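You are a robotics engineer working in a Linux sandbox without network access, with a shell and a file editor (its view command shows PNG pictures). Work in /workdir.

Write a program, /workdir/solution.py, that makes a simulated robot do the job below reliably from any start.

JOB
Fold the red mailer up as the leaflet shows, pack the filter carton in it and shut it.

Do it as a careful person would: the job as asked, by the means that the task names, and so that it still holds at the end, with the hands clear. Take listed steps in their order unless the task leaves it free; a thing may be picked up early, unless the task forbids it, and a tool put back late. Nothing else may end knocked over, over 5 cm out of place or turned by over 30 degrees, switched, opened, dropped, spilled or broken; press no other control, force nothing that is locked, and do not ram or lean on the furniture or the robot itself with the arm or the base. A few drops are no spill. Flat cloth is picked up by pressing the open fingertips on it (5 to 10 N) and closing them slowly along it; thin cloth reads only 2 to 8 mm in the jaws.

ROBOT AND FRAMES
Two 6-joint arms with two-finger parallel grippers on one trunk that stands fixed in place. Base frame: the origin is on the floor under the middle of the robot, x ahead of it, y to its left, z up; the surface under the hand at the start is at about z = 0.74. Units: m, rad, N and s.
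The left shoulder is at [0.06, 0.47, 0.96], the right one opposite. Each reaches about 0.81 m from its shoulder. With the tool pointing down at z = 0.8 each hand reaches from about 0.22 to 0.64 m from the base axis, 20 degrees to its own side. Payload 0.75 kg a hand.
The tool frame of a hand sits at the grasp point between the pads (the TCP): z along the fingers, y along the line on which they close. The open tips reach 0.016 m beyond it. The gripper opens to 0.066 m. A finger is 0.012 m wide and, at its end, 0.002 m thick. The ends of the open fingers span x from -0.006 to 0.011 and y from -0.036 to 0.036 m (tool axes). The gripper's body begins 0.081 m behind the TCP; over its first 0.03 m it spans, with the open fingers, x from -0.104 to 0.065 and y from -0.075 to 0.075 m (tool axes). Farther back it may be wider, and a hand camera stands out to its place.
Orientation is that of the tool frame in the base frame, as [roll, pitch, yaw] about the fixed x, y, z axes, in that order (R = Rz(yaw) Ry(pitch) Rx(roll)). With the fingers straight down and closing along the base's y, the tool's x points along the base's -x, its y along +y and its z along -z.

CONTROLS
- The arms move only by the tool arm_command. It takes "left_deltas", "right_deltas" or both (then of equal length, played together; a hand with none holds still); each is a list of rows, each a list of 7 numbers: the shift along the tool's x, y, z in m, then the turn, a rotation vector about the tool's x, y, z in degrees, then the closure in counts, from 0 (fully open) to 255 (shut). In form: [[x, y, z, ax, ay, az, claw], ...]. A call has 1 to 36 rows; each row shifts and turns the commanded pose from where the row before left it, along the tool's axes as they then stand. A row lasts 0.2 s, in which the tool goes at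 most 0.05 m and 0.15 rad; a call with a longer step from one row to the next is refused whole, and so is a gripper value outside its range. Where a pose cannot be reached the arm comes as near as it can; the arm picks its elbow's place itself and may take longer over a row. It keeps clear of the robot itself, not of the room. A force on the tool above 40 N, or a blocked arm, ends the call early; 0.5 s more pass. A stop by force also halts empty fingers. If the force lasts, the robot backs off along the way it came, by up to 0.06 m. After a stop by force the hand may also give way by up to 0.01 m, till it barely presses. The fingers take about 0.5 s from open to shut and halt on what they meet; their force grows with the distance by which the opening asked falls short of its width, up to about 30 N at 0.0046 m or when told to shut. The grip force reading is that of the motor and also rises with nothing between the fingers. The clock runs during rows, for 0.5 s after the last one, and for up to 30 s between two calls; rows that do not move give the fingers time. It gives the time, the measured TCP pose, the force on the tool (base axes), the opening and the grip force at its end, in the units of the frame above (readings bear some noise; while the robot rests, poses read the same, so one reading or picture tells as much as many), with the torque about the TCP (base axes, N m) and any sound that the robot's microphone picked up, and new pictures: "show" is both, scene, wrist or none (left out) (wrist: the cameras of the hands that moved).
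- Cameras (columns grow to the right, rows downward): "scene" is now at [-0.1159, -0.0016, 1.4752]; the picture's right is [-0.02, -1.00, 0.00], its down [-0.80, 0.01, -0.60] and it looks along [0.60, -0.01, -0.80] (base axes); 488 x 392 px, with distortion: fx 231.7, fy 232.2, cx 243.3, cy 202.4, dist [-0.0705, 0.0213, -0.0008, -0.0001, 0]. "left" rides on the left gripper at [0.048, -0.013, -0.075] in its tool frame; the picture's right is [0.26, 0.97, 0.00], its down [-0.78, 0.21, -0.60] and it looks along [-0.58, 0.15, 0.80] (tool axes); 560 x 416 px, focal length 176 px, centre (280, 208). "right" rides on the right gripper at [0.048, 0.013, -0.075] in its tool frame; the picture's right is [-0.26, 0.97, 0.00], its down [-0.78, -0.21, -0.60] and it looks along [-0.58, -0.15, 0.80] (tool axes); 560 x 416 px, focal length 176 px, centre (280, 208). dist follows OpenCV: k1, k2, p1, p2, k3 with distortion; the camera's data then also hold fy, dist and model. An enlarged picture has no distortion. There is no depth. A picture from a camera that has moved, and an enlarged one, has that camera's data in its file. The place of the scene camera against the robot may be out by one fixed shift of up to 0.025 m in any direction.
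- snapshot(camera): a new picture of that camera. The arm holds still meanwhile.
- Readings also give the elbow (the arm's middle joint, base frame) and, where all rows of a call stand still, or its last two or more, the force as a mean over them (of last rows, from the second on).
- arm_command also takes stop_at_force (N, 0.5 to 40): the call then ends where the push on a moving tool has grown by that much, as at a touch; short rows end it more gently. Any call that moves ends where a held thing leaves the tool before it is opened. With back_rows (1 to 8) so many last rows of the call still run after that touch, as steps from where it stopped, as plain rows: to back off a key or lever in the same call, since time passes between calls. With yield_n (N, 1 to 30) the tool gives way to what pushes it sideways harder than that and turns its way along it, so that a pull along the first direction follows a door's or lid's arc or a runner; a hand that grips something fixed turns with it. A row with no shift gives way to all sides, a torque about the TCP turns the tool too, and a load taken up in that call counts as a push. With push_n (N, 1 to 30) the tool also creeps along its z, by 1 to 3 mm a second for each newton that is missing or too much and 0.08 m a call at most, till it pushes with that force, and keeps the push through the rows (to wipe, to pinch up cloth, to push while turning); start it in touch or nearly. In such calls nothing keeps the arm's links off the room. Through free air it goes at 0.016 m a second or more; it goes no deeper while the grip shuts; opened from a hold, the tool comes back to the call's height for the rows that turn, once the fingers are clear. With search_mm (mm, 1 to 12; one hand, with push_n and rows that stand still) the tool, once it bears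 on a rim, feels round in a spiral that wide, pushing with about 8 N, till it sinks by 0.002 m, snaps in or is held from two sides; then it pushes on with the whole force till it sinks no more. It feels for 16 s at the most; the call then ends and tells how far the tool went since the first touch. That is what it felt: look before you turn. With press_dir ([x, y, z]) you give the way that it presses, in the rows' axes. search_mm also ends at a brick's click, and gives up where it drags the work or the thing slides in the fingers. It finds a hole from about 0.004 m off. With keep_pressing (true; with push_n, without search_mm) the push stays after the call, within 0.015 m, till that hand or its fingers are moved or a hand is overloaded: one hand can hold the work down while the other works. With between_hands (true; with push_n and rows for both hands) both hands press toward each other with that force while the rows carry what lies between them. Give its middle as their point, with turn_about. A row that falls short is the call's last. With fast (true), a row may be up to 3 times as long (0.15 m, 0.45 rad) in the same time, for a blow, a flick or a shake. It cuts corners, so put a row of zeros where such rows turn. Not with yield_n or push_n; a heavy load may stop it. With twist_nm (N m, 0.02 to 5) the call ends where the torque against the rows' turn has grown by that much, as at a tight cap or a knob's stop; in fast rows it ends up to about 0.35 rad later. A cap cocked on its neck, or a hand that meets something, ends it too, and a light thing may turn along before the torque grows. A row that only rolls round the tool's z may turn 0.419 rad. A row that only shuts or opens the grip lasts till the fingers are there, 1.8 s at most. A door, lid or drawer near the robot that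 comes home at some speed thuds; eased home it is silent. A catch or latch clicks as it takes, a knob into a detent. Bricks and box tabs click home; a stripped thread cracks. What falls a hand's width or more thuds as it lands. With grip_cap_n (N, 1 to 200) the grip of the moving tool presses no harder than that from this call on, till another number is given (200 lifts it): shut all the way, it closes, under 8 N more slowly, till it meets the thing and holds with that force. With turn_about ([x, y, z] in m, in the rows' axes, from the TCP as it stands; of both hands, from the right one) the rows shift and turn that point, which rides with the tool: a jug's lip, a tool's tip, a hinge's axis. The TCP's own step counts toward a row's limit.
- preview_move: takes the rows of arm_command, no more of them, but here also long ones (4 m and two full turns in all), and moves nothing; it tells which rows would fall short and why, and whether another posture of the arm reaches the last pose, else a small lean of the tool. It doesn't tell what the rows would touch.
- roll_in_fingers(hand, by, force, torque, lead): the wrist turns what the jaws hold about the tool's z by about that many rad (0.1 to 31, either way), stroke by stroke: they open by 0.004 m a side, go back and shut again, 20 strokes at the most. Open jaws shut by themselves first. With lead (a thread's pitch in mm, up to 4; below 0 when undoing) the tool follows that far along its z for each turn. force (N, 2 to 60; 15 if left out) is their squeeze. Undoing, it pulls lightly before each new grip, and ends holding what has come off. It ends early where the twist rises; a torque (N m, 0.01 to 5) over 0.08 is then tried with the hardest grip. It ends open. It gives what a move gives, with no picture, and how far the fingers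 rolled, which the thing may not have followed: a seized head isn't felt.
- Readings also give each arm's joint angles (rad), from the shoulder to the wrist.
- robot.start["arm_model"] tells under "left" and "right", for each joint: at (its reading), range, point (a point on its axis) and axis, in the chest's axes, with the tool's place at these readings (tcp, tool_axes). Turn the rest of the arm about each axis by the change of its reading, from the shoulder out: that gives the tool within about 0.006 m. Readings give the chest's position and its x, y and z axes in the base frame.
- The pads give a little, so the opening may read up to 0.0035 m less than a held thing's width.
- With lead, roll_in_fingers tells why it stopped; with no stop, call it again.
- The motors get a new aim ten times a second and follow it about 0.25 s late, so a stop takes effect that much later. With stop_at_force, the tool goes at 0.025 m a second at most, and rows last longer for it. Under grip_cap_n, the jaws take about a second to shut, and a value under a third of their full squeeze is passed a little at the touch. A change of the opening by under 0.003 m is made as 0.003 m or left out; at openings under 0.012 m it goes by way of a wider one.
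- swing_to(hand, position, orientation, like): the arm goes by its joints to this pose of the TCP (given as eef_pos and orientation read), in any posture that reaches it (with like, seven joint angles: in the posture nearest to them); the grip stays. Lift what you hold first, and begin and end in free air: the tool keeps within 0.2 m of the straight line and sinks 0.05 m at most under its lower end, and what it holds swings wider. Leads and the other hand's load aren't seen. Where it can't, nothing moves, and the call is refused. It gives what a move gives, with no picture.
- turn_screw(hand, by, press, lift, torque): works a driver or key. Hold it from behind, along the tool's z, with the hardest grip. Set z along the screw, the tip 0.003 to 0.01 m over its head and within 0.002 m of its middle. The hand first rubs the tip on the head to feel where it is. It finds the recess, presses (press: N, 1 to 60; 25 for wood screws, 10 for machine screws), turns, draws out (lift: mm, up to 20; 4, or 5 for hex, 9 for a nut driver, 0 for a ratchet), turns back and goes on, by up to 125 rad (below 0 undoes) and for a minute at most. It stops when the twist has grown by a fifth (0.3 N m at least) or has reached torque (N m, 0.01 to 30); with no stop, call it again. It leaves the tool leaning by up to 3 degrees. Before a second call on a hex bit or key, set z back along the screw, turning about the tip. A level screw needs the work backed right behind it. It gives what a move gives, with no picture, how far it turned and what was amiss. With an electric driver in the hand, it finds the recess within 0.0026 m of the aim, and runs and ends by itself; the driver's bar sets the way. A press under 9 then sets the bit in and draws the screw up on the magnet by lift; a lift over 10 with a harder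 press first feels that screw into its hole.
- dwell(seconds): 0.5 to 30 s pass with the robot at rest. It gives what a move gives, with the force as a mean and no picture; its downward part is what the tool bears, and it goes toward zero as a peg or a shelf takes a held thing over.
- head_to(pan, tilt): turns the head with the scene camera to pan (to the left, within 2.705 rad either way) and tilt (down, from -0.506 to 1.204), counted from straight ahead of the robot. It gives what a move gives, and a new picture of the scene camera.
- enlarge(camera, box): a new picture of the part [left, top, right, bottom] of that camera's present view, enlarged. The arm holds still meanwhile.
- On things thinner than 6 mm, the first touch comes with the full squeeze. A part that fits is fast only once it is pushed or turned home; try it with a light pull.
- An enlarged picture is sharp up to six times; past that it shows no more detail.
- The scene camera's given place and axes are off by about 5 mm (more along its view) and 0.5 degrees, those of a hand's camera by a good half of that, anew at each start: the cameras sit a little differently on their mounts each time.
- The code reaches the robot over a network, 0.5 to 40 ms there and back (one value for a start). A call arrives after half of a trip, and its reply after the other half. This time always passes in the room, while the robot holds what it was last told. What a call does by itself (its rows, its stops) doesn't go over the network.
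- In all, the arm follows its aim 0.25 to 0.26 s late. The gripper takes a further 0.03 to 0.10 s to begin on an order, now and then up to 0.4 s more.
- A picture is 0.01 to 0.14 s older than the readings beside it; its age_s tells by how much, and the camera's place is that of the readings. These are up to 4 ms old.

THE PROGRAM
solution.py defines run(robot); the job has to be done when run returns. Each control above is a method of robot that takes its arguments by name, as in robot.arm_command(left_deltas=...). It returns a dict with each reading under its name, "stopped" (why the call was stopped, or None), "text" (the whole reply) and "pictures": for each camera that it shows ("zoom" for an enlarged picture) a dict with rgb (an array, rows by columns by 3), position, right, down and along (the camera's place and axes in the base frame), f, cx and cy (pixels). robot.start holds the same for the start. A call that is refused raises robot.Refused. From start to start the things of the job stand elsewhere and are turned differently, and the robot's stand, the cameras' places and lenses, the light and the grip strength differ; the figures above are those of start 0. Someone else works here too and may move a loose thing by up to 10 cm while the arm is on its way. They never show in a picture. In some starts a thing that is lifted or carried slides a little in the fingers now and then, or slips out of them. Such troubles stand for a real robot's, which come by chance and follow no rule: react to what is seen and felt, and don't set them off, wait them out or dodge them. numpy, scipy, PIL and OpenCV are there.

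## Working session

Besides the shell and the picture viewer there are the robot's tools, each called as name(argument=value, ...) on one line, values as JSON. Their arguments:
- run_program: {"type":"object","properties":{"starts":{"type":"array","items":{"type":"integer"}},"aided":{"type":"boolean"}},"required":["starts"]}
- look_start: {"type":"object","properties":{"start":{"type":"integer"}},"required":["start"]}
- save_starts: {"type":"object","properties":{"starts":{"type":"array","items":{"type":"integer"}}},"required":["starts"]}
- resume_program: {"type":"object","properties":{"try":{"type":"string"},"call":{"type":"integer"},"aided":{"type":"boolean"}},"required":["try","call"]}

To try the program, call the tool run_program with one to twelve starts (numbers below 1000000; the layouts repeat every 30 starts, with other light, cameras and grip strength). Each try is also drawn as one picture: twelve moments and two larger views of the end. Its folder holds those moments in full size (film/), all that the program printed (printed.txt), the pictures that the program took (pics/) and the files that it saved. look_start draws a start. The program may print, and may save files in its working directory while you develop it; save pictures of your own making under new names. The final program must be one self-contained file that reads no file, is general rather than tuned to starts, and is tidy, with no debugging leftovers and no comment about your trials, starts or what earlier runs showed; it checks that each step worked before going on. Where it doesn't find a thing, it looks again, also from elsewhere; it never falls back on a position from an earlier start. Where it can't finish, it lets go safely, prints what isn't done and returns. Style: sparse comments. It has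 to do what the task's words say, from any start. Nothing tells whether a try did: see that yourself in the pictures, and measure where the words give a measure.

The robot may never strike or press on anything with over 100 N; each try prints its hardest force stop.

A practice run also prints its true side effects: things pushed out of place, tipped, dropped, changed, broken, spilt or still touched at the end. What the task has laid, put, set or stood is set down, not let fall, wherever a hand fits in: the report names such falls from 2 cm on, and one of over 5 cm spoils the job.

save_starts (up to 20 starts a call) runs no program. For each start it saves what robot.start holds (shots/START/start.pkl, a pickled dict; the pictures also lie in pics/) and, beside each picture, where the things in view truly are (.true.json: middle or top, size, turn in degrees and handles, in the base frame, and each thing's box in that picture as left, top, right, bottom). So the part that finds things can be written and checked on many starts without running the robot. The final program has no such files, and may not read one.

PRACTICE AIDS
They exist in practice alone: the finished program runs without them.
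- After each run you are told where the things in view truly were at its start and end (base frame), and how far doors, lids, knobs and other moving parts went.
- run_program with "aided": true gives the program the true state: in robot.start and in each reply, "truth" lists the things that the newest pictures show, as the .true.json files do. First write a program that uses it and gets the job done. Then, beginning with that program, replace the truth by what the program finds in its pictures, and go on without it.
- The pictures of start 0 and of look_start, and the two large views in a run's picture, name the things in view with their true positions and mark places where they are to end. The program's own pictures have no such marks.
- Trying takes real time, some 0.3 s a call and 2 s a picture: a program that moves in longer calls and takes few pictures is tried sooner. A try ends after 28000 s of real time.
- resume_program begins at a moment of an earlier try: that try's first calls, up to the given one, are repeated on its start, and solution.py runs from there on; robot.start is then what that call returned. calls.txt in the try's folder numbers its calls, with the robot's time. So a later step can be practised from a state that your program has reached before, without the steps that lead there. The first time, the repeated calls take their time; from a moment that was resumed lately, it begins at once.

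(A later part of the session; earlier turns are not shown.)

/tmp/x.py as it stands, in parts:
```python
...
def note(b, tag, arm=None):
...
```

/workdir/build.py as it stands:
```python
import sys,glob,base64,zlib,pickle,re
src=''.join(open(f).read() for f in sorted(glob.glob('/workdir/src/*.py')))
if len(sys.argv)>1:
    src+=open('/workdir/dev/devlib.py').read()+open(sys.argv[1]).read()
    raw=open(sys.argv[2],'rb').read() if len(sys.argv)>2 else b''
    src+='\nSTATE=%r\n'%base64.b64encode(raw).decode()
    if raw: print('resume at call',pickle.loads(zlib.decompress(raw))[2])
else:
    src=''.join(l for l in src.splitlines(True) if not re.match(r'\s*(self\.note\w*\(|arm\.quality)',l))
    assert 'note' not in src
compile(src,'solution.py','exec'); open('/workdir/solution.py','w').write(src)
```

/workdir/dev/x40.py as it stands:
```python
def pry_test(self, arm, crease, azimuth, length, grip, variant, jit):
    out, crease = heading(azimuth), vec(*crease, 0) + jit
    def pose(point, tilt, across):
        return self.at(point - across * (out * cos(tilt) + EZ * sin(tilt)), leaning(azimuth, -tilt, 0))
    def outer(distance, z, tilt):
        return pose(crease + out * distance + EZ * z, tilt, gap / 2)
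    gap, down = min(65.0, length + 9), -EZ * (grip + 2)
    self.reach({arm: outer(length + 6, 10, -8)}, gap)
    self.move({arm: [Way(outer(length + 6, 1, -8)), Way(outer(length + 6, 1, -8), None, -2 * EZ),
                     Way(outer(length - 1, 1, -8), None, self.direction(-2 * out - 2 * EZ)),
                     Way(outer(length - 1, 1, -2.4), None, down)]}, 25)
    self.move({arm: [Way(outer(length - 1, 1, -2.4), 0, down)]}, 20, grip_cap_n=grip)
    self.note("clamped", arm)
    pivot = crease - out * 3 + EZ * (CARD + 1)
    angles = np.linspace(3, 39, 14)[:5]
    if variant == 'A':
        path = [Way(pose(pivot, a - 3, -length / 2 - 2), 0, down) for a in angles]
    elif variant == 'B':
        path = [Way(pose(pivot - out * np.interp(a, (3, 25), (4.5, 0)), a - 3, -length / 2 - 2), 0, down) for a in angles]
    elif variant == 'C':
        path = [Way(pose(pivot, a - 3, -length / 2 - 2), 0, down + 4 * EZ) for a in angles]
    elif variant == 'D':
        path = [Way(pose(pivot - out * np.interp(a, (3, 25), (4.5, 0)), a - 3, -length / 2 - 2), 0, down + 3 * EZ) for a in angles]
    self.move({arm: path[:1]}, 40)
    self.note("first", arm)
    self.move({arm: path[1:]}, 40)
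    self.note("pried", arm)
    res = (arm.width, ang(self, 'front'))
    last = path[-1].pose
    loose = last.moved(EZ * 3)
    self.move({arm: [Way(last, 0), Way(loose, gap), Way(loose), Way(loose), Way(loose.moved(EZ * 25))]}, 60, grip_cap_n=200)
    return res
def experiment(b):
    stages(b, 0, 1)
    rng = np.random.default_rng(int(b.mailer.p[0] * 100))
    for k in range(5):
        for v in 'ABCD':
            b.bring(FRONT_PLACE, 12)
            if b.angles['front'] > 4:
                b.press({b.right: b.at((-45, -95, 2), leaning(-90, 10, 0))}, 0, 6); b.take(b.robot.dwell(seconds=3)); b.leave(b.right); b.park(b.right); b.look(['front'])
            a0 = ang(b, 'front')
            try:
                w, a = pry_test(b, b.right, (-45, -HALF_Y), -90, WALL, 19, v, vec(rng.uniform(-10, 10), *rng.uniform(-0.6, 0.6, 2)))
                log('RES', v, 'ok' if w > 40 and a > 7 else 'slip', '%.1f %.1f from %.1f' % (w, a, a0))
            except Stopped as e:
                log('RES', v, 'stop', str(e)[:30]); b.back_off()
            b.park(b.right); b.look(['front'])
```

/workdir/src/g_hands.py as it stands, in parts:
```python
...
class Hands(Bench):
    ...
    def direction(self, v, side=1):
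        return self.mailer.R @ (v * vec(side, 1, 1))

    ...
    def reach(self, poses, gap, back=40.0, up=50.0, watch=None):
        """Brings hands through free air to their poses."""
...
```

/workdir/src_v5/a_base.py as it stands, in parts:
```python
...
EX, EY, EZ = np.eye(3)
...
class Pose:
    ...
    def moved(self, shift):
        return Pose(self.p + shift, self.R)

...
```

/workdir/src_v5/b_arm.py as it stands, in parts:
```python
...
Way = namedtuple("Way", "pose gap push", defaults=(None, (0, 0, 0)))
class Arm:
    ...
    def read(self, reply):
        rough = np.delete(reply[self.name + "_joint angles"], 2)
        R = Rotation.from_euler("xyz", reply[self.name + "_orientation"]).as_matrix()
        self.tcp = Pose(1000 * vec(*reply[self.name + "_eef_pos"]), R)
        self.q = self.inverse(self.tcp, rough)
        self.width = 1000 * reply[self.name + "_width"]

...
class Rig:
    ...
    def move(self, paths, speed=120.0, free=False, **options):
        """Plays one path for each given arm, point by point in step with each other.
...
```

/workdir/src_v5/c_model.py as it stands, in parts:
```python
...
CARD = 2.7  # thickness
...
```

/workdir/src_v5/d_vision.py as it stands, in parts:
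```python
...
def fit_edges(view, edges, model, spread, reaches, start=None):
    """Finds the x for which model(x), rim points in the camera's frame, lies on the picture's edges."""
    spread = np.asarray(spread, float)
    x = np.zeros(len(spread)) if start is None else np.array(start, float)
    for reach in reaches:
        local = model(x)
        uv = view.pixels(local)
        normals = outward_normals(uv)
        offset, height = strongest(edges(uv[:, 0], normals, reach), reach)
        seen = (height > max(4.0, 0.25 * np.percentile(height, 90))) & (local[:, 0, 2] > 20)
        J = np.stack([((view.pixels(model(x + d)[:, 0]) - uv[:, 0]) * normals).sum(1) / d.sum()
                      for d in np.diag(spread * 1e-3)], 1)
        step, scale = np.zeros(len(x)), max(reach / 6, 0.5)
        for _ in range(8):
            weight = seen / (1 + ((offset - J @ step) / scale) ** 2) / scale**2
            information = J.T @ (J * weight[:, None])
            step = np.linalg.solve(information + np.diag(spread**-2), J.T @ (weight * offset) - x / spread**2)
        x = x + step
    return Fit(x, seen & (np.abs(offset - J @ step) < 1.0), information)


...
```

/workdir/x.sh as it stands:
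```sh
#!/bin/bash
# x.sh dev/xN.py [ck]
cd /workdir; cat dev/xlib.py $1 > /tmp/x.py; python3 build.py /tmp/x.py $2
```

run_program(starts=[63,70,74,64,19], aided=true)

```text
start 63: the program ran to its end; ended at 655 s after 353 calls; force stops 4, the hardest at 40 N; side effects: none; picture: runs/068_start63/film.png
truly, at the start (base frame, m): red mailer middle [0.337, 0.02, 0.741], turned -112.0 degrees; filter carton middle [0.383, -0.232, 0.754], turned -70.0 degrees; red mailer inside top [0.341, 0.019, 0.743], turned -112.0 degrees; red mailer left outer wall middle [0.381, 0.127, 0.741], turned to -0.0 degrees (shut 90.0, open 0.0); red mailer front wall middle [0.265, 0.049, 0.741], turned to 0.0 degrees (shut 90.0, open 0.0); red mailer left front ear middle [0.307, 0.148, 0.741], turned to -0.0 degrees (shut 90.0, open 0.0); red mailer back wall middle [0.41, -0.009, 0.741], turned to -0.0 degrees (shut 90.0, open 0.0); red mailer left wall top middle [0.392, 0.154, 0.741], turned to -0.0 degrees (shut 90.0, open 0.0); red mailer left back ear middle [0.449, 0.091, 0.741], turned to 0.0 degrees (shut 90.0, open 0.0); red mailer left inner wall middle [0.403, 0.181, 0.741], turned to -0.0 degrees (shut 90.0, open 0.0); red mailer right outer wall middle [0.294, -0.086, 0.741], turned to -0.0 degrees (shut 90.0, open 0.0); red mailer right front ear middle [0.226, -0.051, 0.741], turned to -0.0 degrees (shut 90.0, open 0.0); red mailer lid middle [0.481, -0.038, 0.741], turned to -0.0 degrees (shut 90.0, open 0.0); red mailer left lid wing middle [0.517, 0.051, 0.741], turned to 0.0 degrees (shut 90.0, open 0.0); red mailer right back ear middle [0.368, -0.108, 0.741], turned to 0.0 degrees (shut 90.0, open 0.0); red mailer right wall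 top middle [0.283, -0.114, 0.741], turned to -0.0 degrees (shut 90.0, open 0.0)
truly, at the end (base frame, m): red mailer middle [0.358, -0.06, 0.742], turned -1.0 degrees; filter carton middle [0.514, -0.283, 0.754], turned 91.0 degrees; red mailer inside top [0.358, -0.056, 0.743], turned -1.0 degrees; red mailer tuck flap middle [0.361, 0.167, 0.742], turned to 0.5 degrees (shut 90.0, open 0.0); red mailer left front ear middle [0.25, -0.136, 0.742], turned to 0.8 degrees (shut 90.0, open 0.0); hair towel middle [0.376, 0.476, 0.763], its own corners [[0.356, 0.467, 0.745], [0.482, 0.379, 0.748], [0.467, 0.56, 0.745], [0.265, 0.612, 0.745]], 33% lying open; red mailer front wall middle [0.357, -0.138, 0.742], turned to 0.2 degrees (shut 90.0, open 0.0); red mailer left lid wing middle [0.264, 0.096, 0.742], turned to 0.4 degrees (shut 90.0, open 0.0); red mailer lid middle [0.36, 0.094, 0.742], turned to -0.0 degrees (shut 90.0, open 0.0); red mailer right front ear middle [0.465, -0.138, 0.742], turned to 1.0 degrees (shut 90.0, open 0.0); red mailer left outer wall middle [0.243, -0.059, 0.742], turned to 0.3 degrees (shut 90.0, open 0.0); red mailer right lid wing middle [0.456, 0.094, 0.742], turned to 0.6 degrees (shut 90.0, open 0.0); red mailer left wall top middle [0.213, -0.059, 0.742], turned to -0.1 degrees (shut 90.0, open 0.0); red mailer left inner wall middle [0.184, -0.058, 0.742], turned to -0.3 degrees (shut 90.0, open 0.0); red mailer left back ear middle [0.252, 0.018, 0.742], turned to 0.8 degrees (shut 90.0, open 0.0); red mailer back wall middle [0.359, 0.018, 0.742], turned to 0.1 degrees (shut 90.0, open 0.0)
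truly, parts that move: red mailer left outer wall turns from 90 (shut) to 0 (open) degrees: -0 at the start, -0 to 1 on the way, 0.3 at the end; red mailer front wall turns from 90 (shut) to 0 (open) degrees: 0 at the start, -0.8 to 14.8 on the way, 0.2 at the end; red mailer left front ear turns from 90 (shut) to 0 (open) degrees: -0 at the start, -0 to 1.4 on the way, 0.8 at the end; red mailer back wall turns from 90 (shut) to 0 (open) degrees: -0 at the start, -0.1 to 0.1 on the way, 0.1 at the end; red mailer left wall top turns from 90 (shut) to 0 (open) degrees: -0 at the start, -0.2 to -0 on the way, -0.1 at the end; red mailer left back ear turns from 90 (shut) to 0 (open) degrees: 0 at the start, 0 to 0.9 on the way, 0.8 at the end; red mailer left inner wall turns from 90 (shut) to 0 (open) degrees: -0 at the start, -0.3 to -0 on the way, -0.3 at the end; red mailer right outer wall turns from 90 (shut) to 0 (open) degrees: -0 at the start, -0 to 0.6 on the way, 0.2 at the end
stages done; robot s 99.4

start 70: the program ran to its end; ended at 683 s after 365 calls; force stops 0; side effects: none; picture: runs/068_start70/film.png
truly, at the start (base frame, m): red mailer middle [0.38, 0.038, 0.741], turned -65.0 degrees; filter carton middle [0.49, -0.276, 0.754], turned -47.0 degrees; red mailer inside top [0.383, 0.04, 0.743], turned -65.0 degrees; red mailer left outer wall middle [0.33, 0.142, 0.741], turned to -0.0 degrees (shut 90.0, open 0.0); red mailer left wall top middle [0.317, 0.169, 0.741], turned to -0.0 degrees (shut 90.0, open 0.0); red mailer left front ear middle [0.264, 0.102, 0.741], turned to -0.0 degrees (shut 90.0, open 0.0); red mailer left back ear middle [0.403, 0.168, 0.741], turned to 0.0 degrees (shut 90.0, open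 0.0); red mailer left inner wall middle [0.305, 0.195, 0.741], turned to -0.0 degrees (shut 90.0, open 0.0); red mailer front wall middle [0.309, 0.005, 0.741], turned to 0.0 degrees (shut 90.0, open 0.0); red mailer back wall middle [0.45, 0.072, 0.741], turned to -0.0 degrees (shut 90.0, open 0.0); red mailer left lid wing middle [0.478, 0.192, 0.741], turned to 0.0 degrees (shut 90.0, open 0.0); red mailer right front ear middle [0.357, -0.092, 0.741], turned to -0.0 degrees (shut 90.0, open 0.0); red mailer lid middle [0.519, 0.105, 0.741], turned to -0.0 degrees (shut 90.0, open 0.0); red mailer right outer wall middle [0.429, -0.066, 0.741], turned to -0.0 degrees (shut 90.0, open 0.0); red mailer right back ear middle [0.495, -0.026, 0.741], turned to 0.0 degrees (shut 90.0, open 0.0); red mailer right inner wall middle [0.454, -0.119, 0.741], turned to -0.0 degrees (shut 90.0, open 0.0)
truly, at the end (base frame, m): red mailer middle [0.362, -0.055, 0.742], turned -4.0 degrees; filter carton middle [0.51, -0.294, 0.754], turned 90.0 degrees; red mailer inside top [0.362, -0.051, 0.743], turned -4.0 degrees; red mailer tuck flap middle [0.376, 0.172, 0.742], turned to 0.5 degrees (shut 90.0, open 0.0); red mailer left lid wing middle [0.276, 0.106, 0.742], turned to 0.5 degrees (shut 90.0, open 0.0); red mailer front wall middle [0.357, -0.132, 0.742], turned to 0.3 degrees (shut 90.0, open 0.0); red mailer left front ear middle [0.25, -0.124, 0.742], turned to 0.7 degrees (shut 90.0, open 0.0); red mailer lid middle [0.371, 0.1, 0.742], turned to -0.0 degrees (shut 90.0, open 0.0); hair towel middle [0.426, 0.476, 0.763], its own corners [[0.406, 0.467, 0.745], [0.532, 0.379, 0.748], [0.517, 0.56, 0.745], [0.315, 0.612, 0.745]], 33% lying open; red mailer right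 front ear middle [0.464, -0.138, 0.742], turned to 0.6 degrees (shut 90.0, open 0.0); red mailer left back ear middle [0.259, 0.029, 0.742], turned to 0.6 degrees (shut 90.0, open 0.0); red mailer right lid wing middle [0.467, 0.094, 0.742], turned to 0.8 degrees (shut 90.0, open 0.0); red mailer left outer wall middle [0.247, -0.047, 0.742], turned to 0.6 degrees (shut 90.0, open 0.0); red mailer back wall middle [0.367, 0.023, 0.742], turned to 0.0 degrees (shut 90.0, open 0.0); red mailer right outer wall middle [0.476, -0.062, 0.742], turned to 0.4 degrees (shut 90.0, open 0.0); red mailer right back ear middle [0.474, 0.015, 0.742], turned to 0.5 degrees (shut 90.0, open 0.0)
truly, parts that move: red mailer left outer wall turns from 90 (shut) to 0 (open) degrees: -0 at the start, -0 to 1.1 on the way, 0.6 at the end; red mailer left wall top turns from 90 (shut) to 0 (open) degrees: -0 at the start, -0.3 to -0 on the way, -0.3 at the end; red mailer left front ear turns from 90 (shut) to 0 (open) degrees: -0 at the start, -0 to 0.8 on the way, 0.7 at the end; red mailer left back ear turns from 90 (shut) to 0 (open) degrees: 0 at the start, 0 to 0.8 on the way, 0.6 at the end; red mailer left inner wall turns from 90 (shut) to 0 (open) degrees: -0 at the start, -0.3 to -0 on the way, -0.3 at the end; red mailer front wall turns from 90 (shut) to 0 (open) degrees: 0 at the start, -0.7 to 13.8 on the way, 0.3 at the end; red mailer back wall turns from 90 (shut) to 0 (open) degrees: -0 at the start, -0.1 to 0.2 on the way, 0 at the end; red mailer left lid wing turns from 90 (shut) to 0 (open) degrees: 0 at the start, 0 to 0.5 on the way, 0.5 at the end
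stages done; robot s 96.9

start 74: the program ran to its end; ended at 714 s after 374 calls; force stops 1, the hardest at 40 N; side effects: none; picture: runs/068_start74/film.png
truly, at the start (base frame, m): red mailer middle [0.335, -0.039, 0.741], turned -98.0 degrees; filter carton middle [0.474, -0.262, 0.754], turned 90.0 degrees; red mailer inside top [0.339, -0.04, 0.743], turned -98.0 degrees; red mailer right inner wall middle [0.311, -0.211, 0.741], turned to -0.0 degrees (shut 90.0, open 0.0); red mailer right wall top middle [0.315, -0.182, 0.741], turned to -0.0 degrees (shut 90.0, open 0.0); red mailer right back ear middle [0.396, -0.156, 0.741], turned to 0.0 degrees (shut 90.0, open 0.0); red mailer right outer wall middle [0.319, -0.153, 0.741], turned to -0.0 degrees (shut 90.0, open 0.0); red mailer right lid wing middle [0.475, -0.156, 0.741], turned to 0.0 degrees (shut 90.0, open 0.0); red mailer right front ear middle [0.244, -0.134, 0.741], turned to -0.0 degrees (shut 90.0, open 0.0); red mailer front wall middle [0.258, -0.028, 0.741], turned to 0.0 degrees (shut 90.0, open 0.0); red mailer left front ear middle [0.275, 0.078, 0.741], turned to -0.0 degrees (shut 90.0, open 0.0); red mailer left outer wall middle [0.352, 0.075, 0.741], turned to -0.0 degrees (shut 90.0, open 0.0); red mailer back wall middle [0.413, -0.05, 0.741], turned to -0.0 degrees (shut 90.0, open 0.0); red mailer left wall top middle [0.356, 0.104, 0.741], turned to -0.0 degrees (shut 90.0, open 0.0); red mailer lid middle [0.488, -0.061, 0.741], turned to -0.0 degrees (shut 90.0, open 0.0); red mailer left inner wall middle [0.36, 0.133, 0.741], turned to -0.0 degrees (shut 90.0, open 0.0)
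truly, at the end (base frame, m): red mailer middle [0.379, -0.057, 0.742], turned -1.0 degrees; filter carton middle [0.528, -0.284, 0.754], turned 90.0 degrees; red mailer inside top [0.379, -0.053, 0.743], turned -1.0 degrees; red mailer tuck flap middle [0.384, 0.171, 0.742], turned to 0.4 degrees (shut 90.0, open 0.0); hair towel middle [0.376, 0.476, 0.763], its own corners [[0.356, 0.467, 0.745], [0.482, 0.379, 0.748], [0.467, 0.56, 0.745], [0.265, 0.612, 0.745]], 33% lying open; red mailer left front ear middle [0.27, -0.131, 0.742], turned to 0.7 degrees (shut 90.0, open 0.0); red mailer front wall middle [0.377, -0.134, 0.742], turned to 0.1 degrees (shut 90.0, open 0.0); red mailer left lid wing middle [0.287, 0.101, 0.742], turned to 0.4 degrees (shut 90.0, open 0.0); red mailer lid middle [0.383, 0.098, 0.742], turned to -0.0 degrees (shut 90.0, open 0.0); red mailer right front ear middle [0.484, -0.136, 0.742], turned to 0.4 degrees (shut 90.0, open 0.0); red mailer left outer wall middle [0.264, -0.054, 0.742], turned to 0.2 degrees (shut 90.0, open 0.0); red mailer right lid wing middle [0.479, 0.096, 0.742], turned to 0.5 degrees (shut 90.0, open 0.0); red mailer left wall top middle [0.234, -0.053, 0.742], turned to -0.1 degrees (shut 90.0, open 0.0); red mailer left back ear middle [0.274, 0.023, 0.742], turned to 0.9 degrees (shut 90.0, open 0.0); red mailer left inner wall middle [0.205, -0.052, 0.742], turned to -0.2 degrees (shut 90.0, open 0.0); red mailer back wall middle [0.381, 0.022, 0.742], turned to 0.0 degrees (shut 90.0, open 0.0)
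truly, parts that move: red mailer right inner wall turns from 90 (shut) to 0 (open) degrees: -0 at the start, -0.1 to -0 on the way, -0.1 at the end; red mailer right wall top turns from 90 (shut) to 0 (open) degrees: -0 at the start, -0.1 to -0 on the way, -0.1 at the end; red mailer right back ear turns from 90 (shut) to 0 (open) degrees: 0 at the start, 0 to 0.7 on the way, 0.6 at the end; red mailer right outer wall turns from 90 (shut) to 0 (open) degrees: -0 at the start, -0 to 0.6 on the way, 0.1 at the end; red mailer right lid wing turns from 90 (shut) to 0 (open) degrees: 0 at the start, 0 to 0.6 on the way, 0.5 at the end; red mailer right front ear turns from 90 (shut) to 0 (open) degrees: -0 at the start, -0 to 0.6 on the way, 0.4 at the end; red mailer front wall turns from 90 (shut) to 0 (open) degrees: 0 at the start, -0.8 to 14.8 on the way, 0.1 at the end; red mailer left front ear turns from 90 (shut) to 0 (open) degrees: -0 at the start, -0 to 0.9 on the way, 0.7 at the end
stages done; robot s 99.8

start 64: the program ran to its end; ended at 658 s after 344 calls; force stops 1, the hardest at 40 N; side effects: none; picture: runs/068_start64/film.png
truly, at the start (base frame, m): red mailer middle [0.347, 0.029, 0.741], turned -82.0 degrees; filter carton middle [0.44, -0.258, 0.754], turned 113.0 degrees; red mailer inside top [0.351, 0.029, 0.743], turned -82.0 degrees; red mailer right inner wall middle [0.37, -0.144, 0.741], turned to -0.0 degrees (shut 90.0, open 0.0); red mailer right wall top middle [0.366, -0.115, 0.741], turned to -0.0 degrees (shut 90.0, open 0.0); red mailer right outer wall middle [0.362, -0.085, 0.741], turned to -0.0 degrees (shut 90.0, open 0.0); red mailer right back ear middle [0.437, -0.068, 0.741], turned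 to 0.0 degrees (shut 90.0, open 0.0); red mailer front wall middle [0.27, 0.018, 0.741], turned to 0.0 degrees (shut 90.0, open 0.0); red mailer right front ear middle [0.285, -0.088, 0.741], turned to -0.0 degrees (shut 90.0, open 0.0); red mailer left front ear middle [0.257, 0.125, 0.741], turned to -0.0 degrees (shut 90.0, open 0.0); red mailer left outer wall middle [0.332, 0.143, 0.741], turned to -0.0 degrees (shut 90.0, open 0.0); red mailer left wall top middle [0.328, 0.172, 0.741], turned to -0.0 degrees (shut 90.0, open 0.0); red mailer right lid wing middle [0.513, -0.046, 0.741], turned to 0.0 degrees (shut 90.0, open 0.0); red mailer back wall middle [0.424, 0.039, 0.741], turned to -0.0 degrees (shut 90.0, open 0.0); red mailer left inner wall middle [0.324, 0.201, 0.741], turned to -0.0 degrees (shut 90.0, open 0.0); red mailer left back ear middle [0.409, 0.145, 0.741], turned to 0.0 degrees (shut 90.0, open 0.0)
truly, at the end (base frame, m): red mailer middle [0.369, -0.056, 0.742], turned 0.0 degrees; filter carton middle [0.519, -0.289, 0.754], turned -90.0 degrees; red mailer inside top [0.369, -0.052, 0.743], turned 0.0 degrees; red mailer tuck flap middle [0.369, 0.171, 0.742], turned to 0.4 degrees (shut 90.0, open 0.0); red mailer left lid wing middle [0.273, 0.099, 0.742], turned to 0.5 degrees (shut 90.0, open 0.0); red mailer left front ear middle [0.261, -0.132, 0.742], turned to 1.3 degrees (shut 90.0, open 0.0); red mailer front wall middle [0.368, -0.134, 0.742], turned to 0.0 degrees (shut 90.0, open 0.0); red mailer lid middle [0.369, 0.098, 0.742], turned to 0.0 degrees (shut 90.0, open 0.0); red mailer right lid wing middle [0.465, 0.099, 0.742], turned to 0.6 degrees (shut 90.0, open 0.0); hair towel middle [0.426, 0.526, 0.763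], its own corners [[0.406, 0.517, 0.745], [0.532, 0.429, 0.748], [0.517, 0.61, 0.745], [0.315, 0.662, 0.745]], 33% lying open; red mailer right front ear middle [0.476, -0.133, 0.742], turned to 1.2 degrees (shut 90.0, open 0.0); red mailer left outer wall middle [0.254, -0.056, 0.742], turned to 0.4 degrees (shut 90.0, open 0.0); red mailer left back ear middle [0.262, 0.021, 0.742], turned to 1.0 degrees (shut 90.0, open 0.0); red mailer left wall top middle [0.224, -0.056, 0.742], turned to -0.2 degrees (shut 90.0, open 0.0); red mailer back wall middle [0.369, 0.022, 0.742], turned to -0.0 degrees (shut 90.0, open 0.0); red mailer right outer wall middle [0.484, -0.057, 0.742], turned to 0.4 degrees (shut 90.0, open 0.0)
truly, parts that move: red mailer right inner wall turns from 90 (shut) to 0 (open) degrees: -0 at the start, -0 to -0 on the way, -0 at the end; red mailer right wall top turns from 90 (shut) to 0 (open) degrees: -0 at the start, -0.1 to -0 on the way, -0.1 at the end; red mailer right outer wall turns from 90 (shut) to 0 (open) degrees: -0 at the start, -0 to 0.5 on the way, 0.4 at the end; red mailer right back ear turns from 90 (shut) to 0 (open) degrees: 0 at the start, 0 to 1 on the way, 0.8 at the end; red mailer front wall turns from 90 (shut) to 0 (open) degrees: 0 at the start, -0.2 to 13.5 on the way, 0 at the end; red mailer right front ear turns from 90 (shut) to 0 (open) degrees: -0 at the start, -0 to 1.3 on the way, 1.2 at the end; red mailer left front ear turns from 90 (shut) to 0 (open) degrees: -0 at the start, -0 to 1.4 on the way, 1.3 at the end; red mailer left outer wall turns from 90 (shut) to 0 (open) degrees: -0 at the start, -0 to 1 on the way, 0.4 at the end
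stages done; robot s 98.8

start 19: the program ran to its end; ended at 595 s after 303 calls; force stops 1, the hardest at 40 N; side effects: none; picture: runs/068_start19/film.png
truly, at the start (base frame, m): red mailer middle [0.371, -0.014, 0.741], turned -3.0 degrees; filter carton middle [0.377, -0.326, 0.754], turned 134.0 degrees; red mailer inside top [0.372, -0.01, 0.743], turned -3.0 degrees; red mailer back wall middle [0.375, 0.065, 0.741], turned to -0.0 degrees (shut 90.0, open 0.0); red mailer lid middle [0.379, 0.141, 0.741], turned to -0.0 degrees (shut 90.0, open 0.0); red mailer left back ear middle [0.268, 0.068, 0.741], turned to 0.0 degrees (shut 90.0, open 0.0); red mailer left lid wing middle [0.283, 0.146, 0.741], turned to 0.0 degrees (shut 90.0, open 0.0); red mailer left outer wall middle [0.257, -0.008, 0.741], turned to -0.0 degrees (shut 90.0, open 0.0); red mailer right back ear middle [0.482, 0.058, 0.741], turned to 0.0 degrees (shut 90.0, open 0.0); red mailer right lid wing middle [0.475, 0.137, 0.741], turned to 0.0 degrees (shut 90.0, open 0.0); red mailer tuck flap middle [0.383, 0.213, 0.741], turned to -0.0 degrees (shut 90.0, open 0.0); red mailer left wall top middle [0.227, -0.006, 0.741], turned to -0.0 degrees (shut 90.0, open 0.0); red mailer right outer wall middle [0.486, -0.019, 0.741], turned to -0.0 degrees (shut 90.0, open 0.0); red mailer front wall middle [0.368, -0.091, 0.741], turned to 0.0 degrees (shut 90.0, open 0.0); red mailer left inner wall middle [0.198, -0.005, 0.741], turned to -0.0 degrees (shut 90.0, open 0.0); red mailer left front ear middle [0.26, -0.085, 0.741], turned to -0.0 degrees (shut 90.0, open 0.0)
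truly, at the end (base frame, m): red mailer middle [0.37, -0.031, 0.742], turned -1.0 degrees; filter carton middle [0.516, -0.265, 0.754], turned -90.0 degrees; red mailer inside top [0.37, -0.027, 0.743], turned -1.0 degrees; hair towel middle [0.376, 0.426, 0.763], its own corners [[0.356, 0.417, 0.745], [0.482, 0.329, 0.748], [0.467, 0.51, 0.745], [0.265, 0.562, 0.745]], 33% lying open; red mailer tuck flap middle [0.373, 0.196, 0.741], turned to 0.0 degrees (shut 90.0, open 0.0); red mailer left front ear middle [0.262, -0.106, 0.742], turned to 0.6 degrees (shut 90.0, open 0.0); red mailer left lid wing middle [0.276, 0.126, 0.742], turned to 0.5 degrees (shut 90.0, open 0.0); red mailer front wall middle [0.369, -0.108, 0.742], turned to 0.2 degrees (shut 90.0, open 0.0); red mailer lid middle [0.372, 0.124, 0.742], turned to -0.1 degrees (shut 90.0, open 0.0); red mailer right front ear middle [0.477, -0.109, 0.742], turned to 0.7 degrees (shut 90.0, open 0.0); red mailer right lid wing middle [0.468, 0.123, 0.742], turned to 0.5 degrees (shut 90.0, open 0.0); red mailer left outer wall middle [0.255, -0.029, 0.742], turned to 0.7 degrees (shut 90.0, open 0.0); red mailer left back ear middle [0.264, 0.047, 0.742], turned to 0.4 degrees (shut 90.0, open 0.0); red mailer left wall top middle [0.225, -0.029, 0.742], turned to -0.1 degrees (shut 90.0, open 0.0); red mailer back wall middle [0.371, 0.047, 0.742], turned to -0.0 degrees (shut 90.0, open 0.0); red mailer left inner wall middle [0.196, -0.029, 0.742], turned to -0.3 degrees (shut 90.0, open 0.0)
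truly, parts that move: red mailer back wall turns from 90 (shut) to 0 (open) degrees: -0 at the start, -0.1 to 0.2 on the way, -0 at the end; red mailer lid turns from 90 (shut) to 0 (open) degrees: -0 at the start, -0.2 to 0.2 on the way, -0.1 at the end; red mailer left back ear turns from 90 (shut) to 0 (open) degrees: 0 at the start, 0 to 0.7 on the way, 0.4 at the end; red mailer left lid wing turns from 90 (shut) to 0 (open) degrees: 0 at the start, 0 to 0.5 on the way, 0.5 at the end; red mailer left outer wall turns from 90 (shut) to 0 (open) degrees: -0 at the start, -0 to 0.9 on the way, 0.7 at the end; red mailer right back ear turns from 90 (shut) to 0 (open) degrees: 0 at the start, 0 to 0.4 on the way, 0.4 at the end; red mailer right lid wing turns from 90 (shut) to 0 (open) degrees: 0 at the start, 0 to 0.6 on the way, 0.5 at the end; red mailer tuck flap turns from 90 (shut) to 0 (open) degrees: -0 at the start, -0 to 0.1 on the way, 0 at the end
stages done; robot s 99.5
```

```bash
cd /workdir && for s in 63 70 74 64 19; do echo "--- $s: $(grep '^RES' runs/068_start$s/log.txt | awk '{printf "%s:%s(%s) ",$2,$3,$4}')"; done; cat runs/068_start*/log.txt | grep '^RES' | awk '{print $2,$3}' | sort | uniq -c; grep -B4 "RES . st\|RES . sl" runs/068_start*/log.txt | grep -v "stopped\|--" | cut -c14-200 | head -70
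```

```text
--- 63: A:stop(stopped) B:slip(28.1) C:ok(50.0) D:ok(56.5) A:ok(50.0) B:ok(54.4) C:stop(stopped) D:slip(31.0) A:stop(stopped) B:ok(52.9) C:ok(50.0) D:ok(50.2) A:ok(50.2) B:ok(58.1) C:ok(50.2) D:stop(stopped) A:ok(50.4) B:ok(55.4) C:ok(50.0) D:slip(15.8) 
--- 70: A:ok(50.2) B:ok(50.5) C:ok(44.4) D:ok(49.9) A:ok(49.9) B:ok(49.9) C:ok(49.9) D:ok(49.9) A:ok(49.9) B:ok(49.9) C:slip(25.8) D:ok(50.2) A:ok(50.2) B:ok(50.2) C:ok(49.6) D:ok(49.9) A:ok(50.2) B:ok(50.2) C:ok(49.6) D:ok(50.2) 
--- 74: A:ok(49.4) B:slip(26.6) C:ok(50.0) D:ok(49.4) A:ok(50.8) B:ok(56.8) C:ok(50.4) D:ok(49.6) A:ok(50.0) B:ok(50.8) C:ok(50.0) D:ok(50.0) A:ok(50.6) B:ok(53.2) C:stop(stopped) D:ok(52.2) A:ok(50.2) B:ok(54.4) C:ok(50.0) D:ok(50.0) 
--- 64: A:ok(49.5) B:ok(50.4) C:ok(50.1) D:ok(50.1) A:ok(50.1) B:ok(49.8) C:ok(49.8) D:ok(50.4) A:ok(48.9) B:ok(50.7) C:stop(stopped) D:slip(12.6) A:ok(49.8) B:slip(35.4) C:ok(49.8) D:ok(50.4) A:ok(50.1) B:ok(50.1) C:ok(50.1) D:ok(50.4) 
--- 19: A:ok(49.3) B:slip(32.2) C:ok(47.6) D:ok(50.1) A:stop(stopped) B:slip(26.0) C:ok(50.1) D:slip(30.5) A:ok(51.0) B:ok(48.7) C:ok(50.1) D:ok(49.6) A:ok(50.4) B:ok(52.1) C:ok(46.2) D:ok(49.8) A:ok(50.1) B:ok(50.4) C:ok(50.1) D:ok(49.8) 
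     22 A ok
      3 A stop
     20 B ok
      5 B slip
     21 C ok
      1 C slip
      3 C stop
     20 D ok
      4 D slip
      1 D stop
t19/log.txt-[64] t136 SEEN [374. -48.] 1 h0.94  | off[0.5 0.9] -0.4 
t19/log.txt-[69] clamped r [-36.9 -76.2   2. ] err[ 0.2 -3.3 -0. ] rot[-0.6  0.2 -0.4] F[-3.  -8.  21.7] w56.0 | d[ 0.4 -0.1] 1 z1 t0 front=1
t19/log.txt-[70] first r [-36.9 -76.2   3.1] err[ 0.2 -3.3 -0.3] rot[-0.2 -0.1 -0.4] F[-2.6 -8.2 19.2] w56.0 | d[ 0.4 -0.1] 1 z1 t0 front=3
t19/log.txt-[71] pried r [-38.8 -72.    5.9] err[-1.6  2.6 -3. ] rot[ 0.6  0.1 -0.7] F[ 1.7  1.1 12.8] w32.2 | d[-0.6 -2.1] -0 z2 t0 front=0
t19/log.txt:RES B slip 32.2 0.2 from 0.2
t19/log.txt-   JUMP 99 red mailer [0.37, -0.025, 0.741] 0.0 -> [0.369, -0.045, 0.742] 0.0 0 hands [[0.293, 0.3088, 0.9588], [0.3692, -0.0147, 0.7556]]
t19/log.txt-[99] dragged 0 [ -4.2 -20.2   0. ] r [-3.4 17.5  3.3] err[ 0.6 -2.3  0.6] rot[-0.5 -0.4  0.1] F[4.1 7.9 4.3] w0.0 | d[ -0.4 -19.4] 0 z2 t0 front=0
t19/log.txt-[102] t210 SEEN [373.5 -54.9] -0 h0.94 Rinner=-5 | off[0.9 0.8] 0.0 TRUE Rinner=-0
t19/log.txt-[119] t237 SEEN [373.  -55.2] -2 h0.95 Rinner=-5 | off[0.4 0. ] -0.2 TRUE Rinner=-0
t19/log.txt-[124] clamped r [-47.6 -75.6   2.1] err[ 0.1 -2.7 -0.4] rot[-0.5  0.2 -0.2] F[-1.6 -6.4 19.4] w57.7 | d[0.4 0. ] -0 z1 t0 
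t19/log.txt-[125] first r [-47.8 -76.8   3.1] err[-0.1 -4.  -0.8] rot[-0.3  0.1 -0.3] F[-2.7 -7.2 17.6] w53.5 | d[0.4 1. ] -0 z2 t0 front=3
t19/log.txt-[126] pried r [-49.6 -73.    5.7] err[-1.8  1.6 -3.8] rot[ 0.2  0.3 -0.8] F[ 0.5 -1.9 11.9] w26.0 | d[-0.4 -5. ] -0 z2 t0 front=0
t19/log.txt:RES B slip 26.0 0.1 from 0.0
t19/log.txt-[147] t289 SEEN [371.7 -44.3] -3 h0.92 Rinner=-5 | off[0.8 0.2] -0.4 TRUE Rinner=-0
t19/log.txt-[152] clamped r [-48.1 -75.7   2.1] err[ 0.  -2.6  0.2] rot[-0.5 -0.1 -0.2] F[-3.9 -7.9 20.4] w57.1 | d[0.8 0.2] 1 z1 t0 front=0
t19/log.txt-[153] first r [-48.4 -76.    3.1] err[-0.2 -2.9 -0.2] rot[-0.2 -0.  -0.2] F[-4.1 -9.7 17.6] w56.6 | d[0.8 0.2] 1 z1 t0 front=3
t19/log.txt-[154] pried r [-49.4 -71.9   6. ] err[-1.3  3.  -2.8] rot[ 0.6 -0.  -0.5] F[ 0.8  1.3 14.4] w30.5 | d[-0.  -3.8] 1 z1 t0 front=0
t19/log.txt:RES D slip 30.5 0.2 from 0.2
t63/log.txt-[85] t159 SEEN [376.2 -47.2] -5 h0.91  | off[ 0.7 -0.2] -0.6 
t63/log.txt-[91] dragged 10 [-7.7 -2.6  0. ] r [  6.5 -45.4   4.2] err[-0.8  0.6  1.5] rot[-0.2 -0.   0.8] F[-8.5 -2.6 11.6] w0.0 | d[ 2.7 -0. ] 2 z2 t0 
t63/log.txt-[93] t167 SEEN [378.6 -48.3] -3 h0.88  | off[ 0.2 -0.2] 0.2 
t63/log.txt-[111] t198 SEEN [375.2 -45.1] 2 h0.90  | off[ 0.6 -0.3] 0.3 
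t63/log.txt-[118] clamped r [-38.1 -74.7   2.4] err[-0.4 -2.1 -0.3] rot[-0.1  0.1 -0.1] F[-2.3 -4.9 21.9] w60.1 | d[ 0.6 -0.3] 0 z1 t0 
t63/log.txt-[119] first r [-38.1 -74.7   3.6] err[-0.3 -2.1 -0.4] rot[ 0.1  0.2 -0.1] F[-3.1 -6.3 18.7] w60.1 | d[ 0.6 -0.3] 0 z1 t0 front=2
t63/log.txt-[120] pried r [-40.4 -70.1   6.3] err[-2.7  4.3 -3.3] rot[ 0.8  0.1 -0.6] F[ 1.1  3.2 12.6] w28.1 | d[-0.6 -6.3] -1 z2 t0 front=0
t63/log.txt:RES B slip 28.1 0.2 from 0.1
t63/log.txt-[163] t302 SEEN [373.5 -58. ] 1 h0.93 Rinner=-4 | off[ 0.2 -0.4] 0.3 TRUE Rinner=-0
t63/log.txt-[168] clamped r [-41.4 -75.3   2.6] err[ 1.8 -3.3  0.3] rot[-0.2  0.1 -0.5] F[-2.2 -6.7 21.9] w58.9 | d[0.2 0.6] 0 z1 t0 front=0
t63/log.txt-[169] first r [-41.7 -76.4   3.4] err[ 1.4  0.1 -0.3] rot[ 0.3 -0.2 -0.4] F[-1.3 -3.5 18.1] w54.4 | d[0.2 0.6] -1 z1 t0 front=3
t63/log.txt-[173] t321 SEEN [373.6 -53.5] 1 h0.94 Rinner=-5 | off[0.2 0.1] -0.3 TRUE Rinner=-0
t63/log.txt-[179] clamped r [-50.7 -75.7   2.6] err[-0.4 -3.4 -0.3] rot[-0.4  0.3  0. ] F[-3.  -7.  19.7] w57.4 | d[0.2 0.1] -0 z1 t0 front=1 Lfear=1
t63/log.txt-[180] first r [-50.7 -75.7   3.6] err[-0.4 -3.4 -0.6] rot[ 0.2  0.1 -0. ] F[-3.4 -7.6 17.3] w57.4 | d[0.2 0.1] -0 z1 t0 front=3
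t63/log.txt-[181] pried r [-51.7 -72.4   6.4] err[-1.3  1.7 -3.3] rot[ 0.5  0.3 -0.4] F[-0.6  0.   7.9] w31.0 | d[ 0.1 -2.9] -0 z2 t0 front=0
t63/log.txt:RES D slip 31.0 0.2 from 0.5
t63/log.txt-[192] t356 SEEN [373.8 -46.6] 1 h0.92 Rinner=-5 | off[0.1 0.2] -0.2 TRUE Rinner=-0
t63/log.txt-[197] clamped r [-41.5 -74.4   2.4] err[ 0.8 -1.9  0.5] rot[-0.1  0.1 -0.4] F[ 0.1 -4.9 19.9] w59.4 | d[0.1 0.2] -0 z1 t0 
t63/log.txt-[198] first r [-41.9 -75.1   3.3] err[ 0.4  1.9 -0. ] rot[ 0.5 -0.2 -0.3] F[-0.3 -0.5 14.2] w57.1 | d[0.1 1.2] -0 z1 t0 front=2
t63/log.txt-[276] pried r [-53.9 -76.7   8.3] err[ 0.5 -0.4 -1.1] rot[ 0.8 -0.2 -0.4] F[ 0.2 -5.  15. ] w50.2 | d[1.1 1.4] -0 z1 t0 front=13
t63/log.txt-RES C ok 50.2 12.6 from 0.1
t63/log.txt-[279] t519 SEEN [370.7 -52.4] -3 h0.91 Rinner=-7 | off[0.1 0.1] -0.3 TRUE Rinner=-0
t63/log.txt-[343] t635 SEEN [373.  -41.1] -1 h0.90 Rtop=4 Rinner=-9 | off[-0.1  0.7] -0.3 TRUE Rtop=-0 TRUE Rinner=-0
t63/log.txt-[348] clamped r [-45.5 -74.3   2.2] err[ 1.3 -2.   0.2] rot[-0.1 -0.2 -0.3] F[-1.3 -6.8 23.9] w59.4 | d[0.9 0.7] -0 z1 t0 front=0
t63/log.txt-[349] first r [-45.5 -74.4   3.4] err[ 1.3 -2.1 -0. ] rot[ 0.2 -0.1 -0.3] F[-3.7 -8.  18.4] w59.2 | d[0.9 0.7] -0 z1 t0 front=3
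t63/log.txt-[350] pried r [-49.1 -70.2   5.3] err[-2.3  3.9 -3.7] rot[ 0.7  0.1 -0.7] F[1.1 0.2 9.2] w15.8 | d[-2.  -7.4] -0 z2 t0 front=0
t63/log.txt:RES D slip 15.8 0.1 from -0.8
t64/log.txt-RES B ok 50.7 12.8 from 0.1
t64/log.txt-[212] t406 SEEN [374.9 -50. ] 0 h0.93 Rinner=-7 | off[-0.6 -0.7] -0.5 TRUE Rinner=0
t64/log.txt-[217] clamped r [-45.6 -73.7   1.4] err[-1.6 -1.7 -1.2] rot[-0.5  0.   0.1] F[-0.3 -3.7 21.8] w56.7 | d[-0.5  1.3] -0 z1 t0 front=1
t64/log.txt-[230] t440 SEEN [374.9 -54. ] 0 h0.93 Rinner=-7 | off[-0.6 -0.7] -0.7 TRUE Rinner=0
t64/log.txt-[235] clamped r [-49.5 -73.7   1.4] err[-1.2 -1.5 -1.4] rot[-0.2  0.1 -0.1] F[-1.1 -1.8 20.1] w58.5 | d[-0.6  0.3] -1 z1 t0 
t64/log.txt-[236] first r [-49.5 -75.2   2.8] err[-1.2 -3.1 -1.4] rot[-0.4  0.  -0.1] F[-3.4 -5.2 17.8] w49.5 | d[-0.6  2.3] -1 z2 t0 front=2
t64/log.txt-[237] pried r [-51.4 -74.    4.1] err[-3.2 -0.1 -5.5] rot[-0.1  0.3 -0.5] F[-0.6  0.1  6.3] w12.6 | d[-2.7 -7.7] -1 z2 t0 front=0
t64/log.txt:RES D slip 12.6 0.0 from 0.0
t64/log.txt-[266] t506 SEEN [373.9 -54.4] -0 h0.94 Rtop=3 Rinner=-8 | off[-0.6 -0.3] -0.1 TRUE Rinner=0
t64/log.txt-[271] clamped r [-43.3 -74.6   1.3] err[ 0.1 -2.  -1.5] rot[-0.5  0.  -0.1] F[-1.3 -2.7 22.4] w58.8 | d[-0.6 -1.3] -0 z1 t0 
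t64/log.txt-[272] first r [-43.1 -76.1   3. ] err[ 0.3 -3.6 -1.2] rot[-0.6  0.  -0.1] F[-2.7 -6.7 17.7] w52.5 | d[-0.6  0.7] -1 z2 t0 front=3
t64/log.txt-[273] pried r [-43.8 -73.2   6.1] err[-0.4  1.  -3.6] rot[ 0.6 -0.  -0.5] F[ 0.4 -1.7 13.3] w35.4 | d[-0.6 -1.3] -1 z2 t0 front=0
t64/log.txt:RES B slip 35.4 0.1 from 0.2
t70/log.txt-[247] t452 SEEN [374.7 -47.1] 2 h0.90 Lfear=4 Rinner=-7 | off[ 0.7 -0.5] 0.7 TRUE Rinner=-0
t70/log.txt-[254] clamped r [-47.6 -74.4   1.5] err[-1.2 -2.2 -0.6] rot[-0.6  0.1  0.2] F[-1.3 -3.7 21.2] w58.0 | d[0.8 0.5] 1 z1 t0 
t70/log.txt-[255] first r [-48.  -77.    2.6] err[-1.6 -0.3 -0.9] rot[-0.2 -0.1 -0. ] F[-3.1 -3.9 14.6] w50.2 | d[0.8 1.5] -0 z2 t0 front=2
t70/log.txt-[256] pried r [-49.  -74.8   5.3] err[-2.6  1.4 -3.7] rot[ 0.3 -0.  -0.3] F[-1.  -1.2  9.3] w25.8 | d[-0.3 -3.5] 1 z2 t0 front=0
t70/log.txt:RES C slip 25.8 0.0 from 0.1
t74/log.txt-[113] t209 SEEN [378.6 -49.4] -2 h0.88  | off[0.5 0.1] 0.2 
t74/log.txt-[120] clamped r [-45.1 -75.8   1.7] err[-0.5 -3.  -1.1] rot[-0.3  0.1  0.1] F[-2.6 -6.2 19.5] w56.4 | d[0.5 0.1] 0 z1 t0 
t74/log.txt-[121] first r [-45.4 -75.8   2.9] err[-0.8 -3.  -1.4] rot[-0.1 -0.2  0.1] F[-1.5 -4.8 16.3] w56.2 | d[0.5 0.1] 0 z1 t0 front=3
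t74/log.txt-[122] pried r [-47.4 -73.3   5.3] err[-2.8  1.3 -4.4] rot[ 0.4 -0.  -0.6] F[ 1.2  1.2 11.3] w26.6 | d[-1.3 -6.9] -1 z2 t0 front=0
t74/log.txt:RES B slip 26.6 0.2 from 0.3
t74/log.txt-RES B ok 53.2 14.8 from 0.5
t74/log.txt-[279] t533 SEEN [375.2 -41.5] -4 h0.89 Ltop=5 Rinner=-8 | off[1.  0.3] -0.4 TRUE Ltop=-0 TRUE Rinner=-0
```

```bash
cd /workdir && python3 - <<'E'
s=open('dev/x40.py').read()
i=s.index("    gap, down = "); j=s.index("    self.note(\"pried\"")
s=s[:i]+'''    gap, down = min(65.0, length + 9), -EZ * (grip + 2)
    if variant == 'G': grip, down = 14, -EZ * 17
    if variant == 'H': gap = length + 4.5
    self.reach({arm: outer(length + 6, 10, -8)}, gap)
    self.move({arm: [Way(outer(length + 6, 1, -8)), Way(outer(length + 6, 1, -8), None, -2 * EZ),
                     Way(outer(length - 1, 1, -8), None, self.direction(-2 * out - 2 * EZ)),
                     Way(outer(length - 1, 1, -2.4), None, down)]}, 25)
    pivot = crease - out * 3 + EZ * (CARD + 1)
    angles = np.linspace(3, 39, 14)[:8]
    path = [Way(pose(pivot, a - 3, -length / 2 - 2), 0, down) for a in angles]
    if variant == 'E':
        self.move({arm: [Way(outer(length - 1, 1, -2.4).moved(self.direction(out * d)), 0, down) for d in (0, 1, 2, 3, 4, 5, 5, 5)]}, 20, grip_cap_n=grip)
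    elif variant == 'F':
        self.move({arm: [Way(outer(length - 1, 1, -2.4).moved(self.direction(out * d)), 0, -11 * EZ) for d in (0, 1, 2, 3, 4, 5, 5, 5)]}, 20, grip_cap_n=7)
        self.note("light", arm)
        self.move({arm: [Way(outer(length - 1, 1, -2.4).moved(self.direction(out * 5)), 0, down)] * 3}, 20, grip_cap_n=grip)
    else:
        self.move({arm: [Way(outer(length - 1, 1, -2.4), 0, down)]}, 20, grip_cap_n=grip)
    self.note("clamped", arm)
    self.move({arm: path[:1]}, 40)
    self.note("first", arm)
    self.move({arm: path[1:]}, 40)
'''+s[j:]
s=s.replace("range(5)","range(8)").replace("'ABCD'","'EFGH'").replace("[:8]","[:6]")
open('dev/x41.py','w').write(s)
E
./x.sh dev/x41.py
```

```text
(no output)
```

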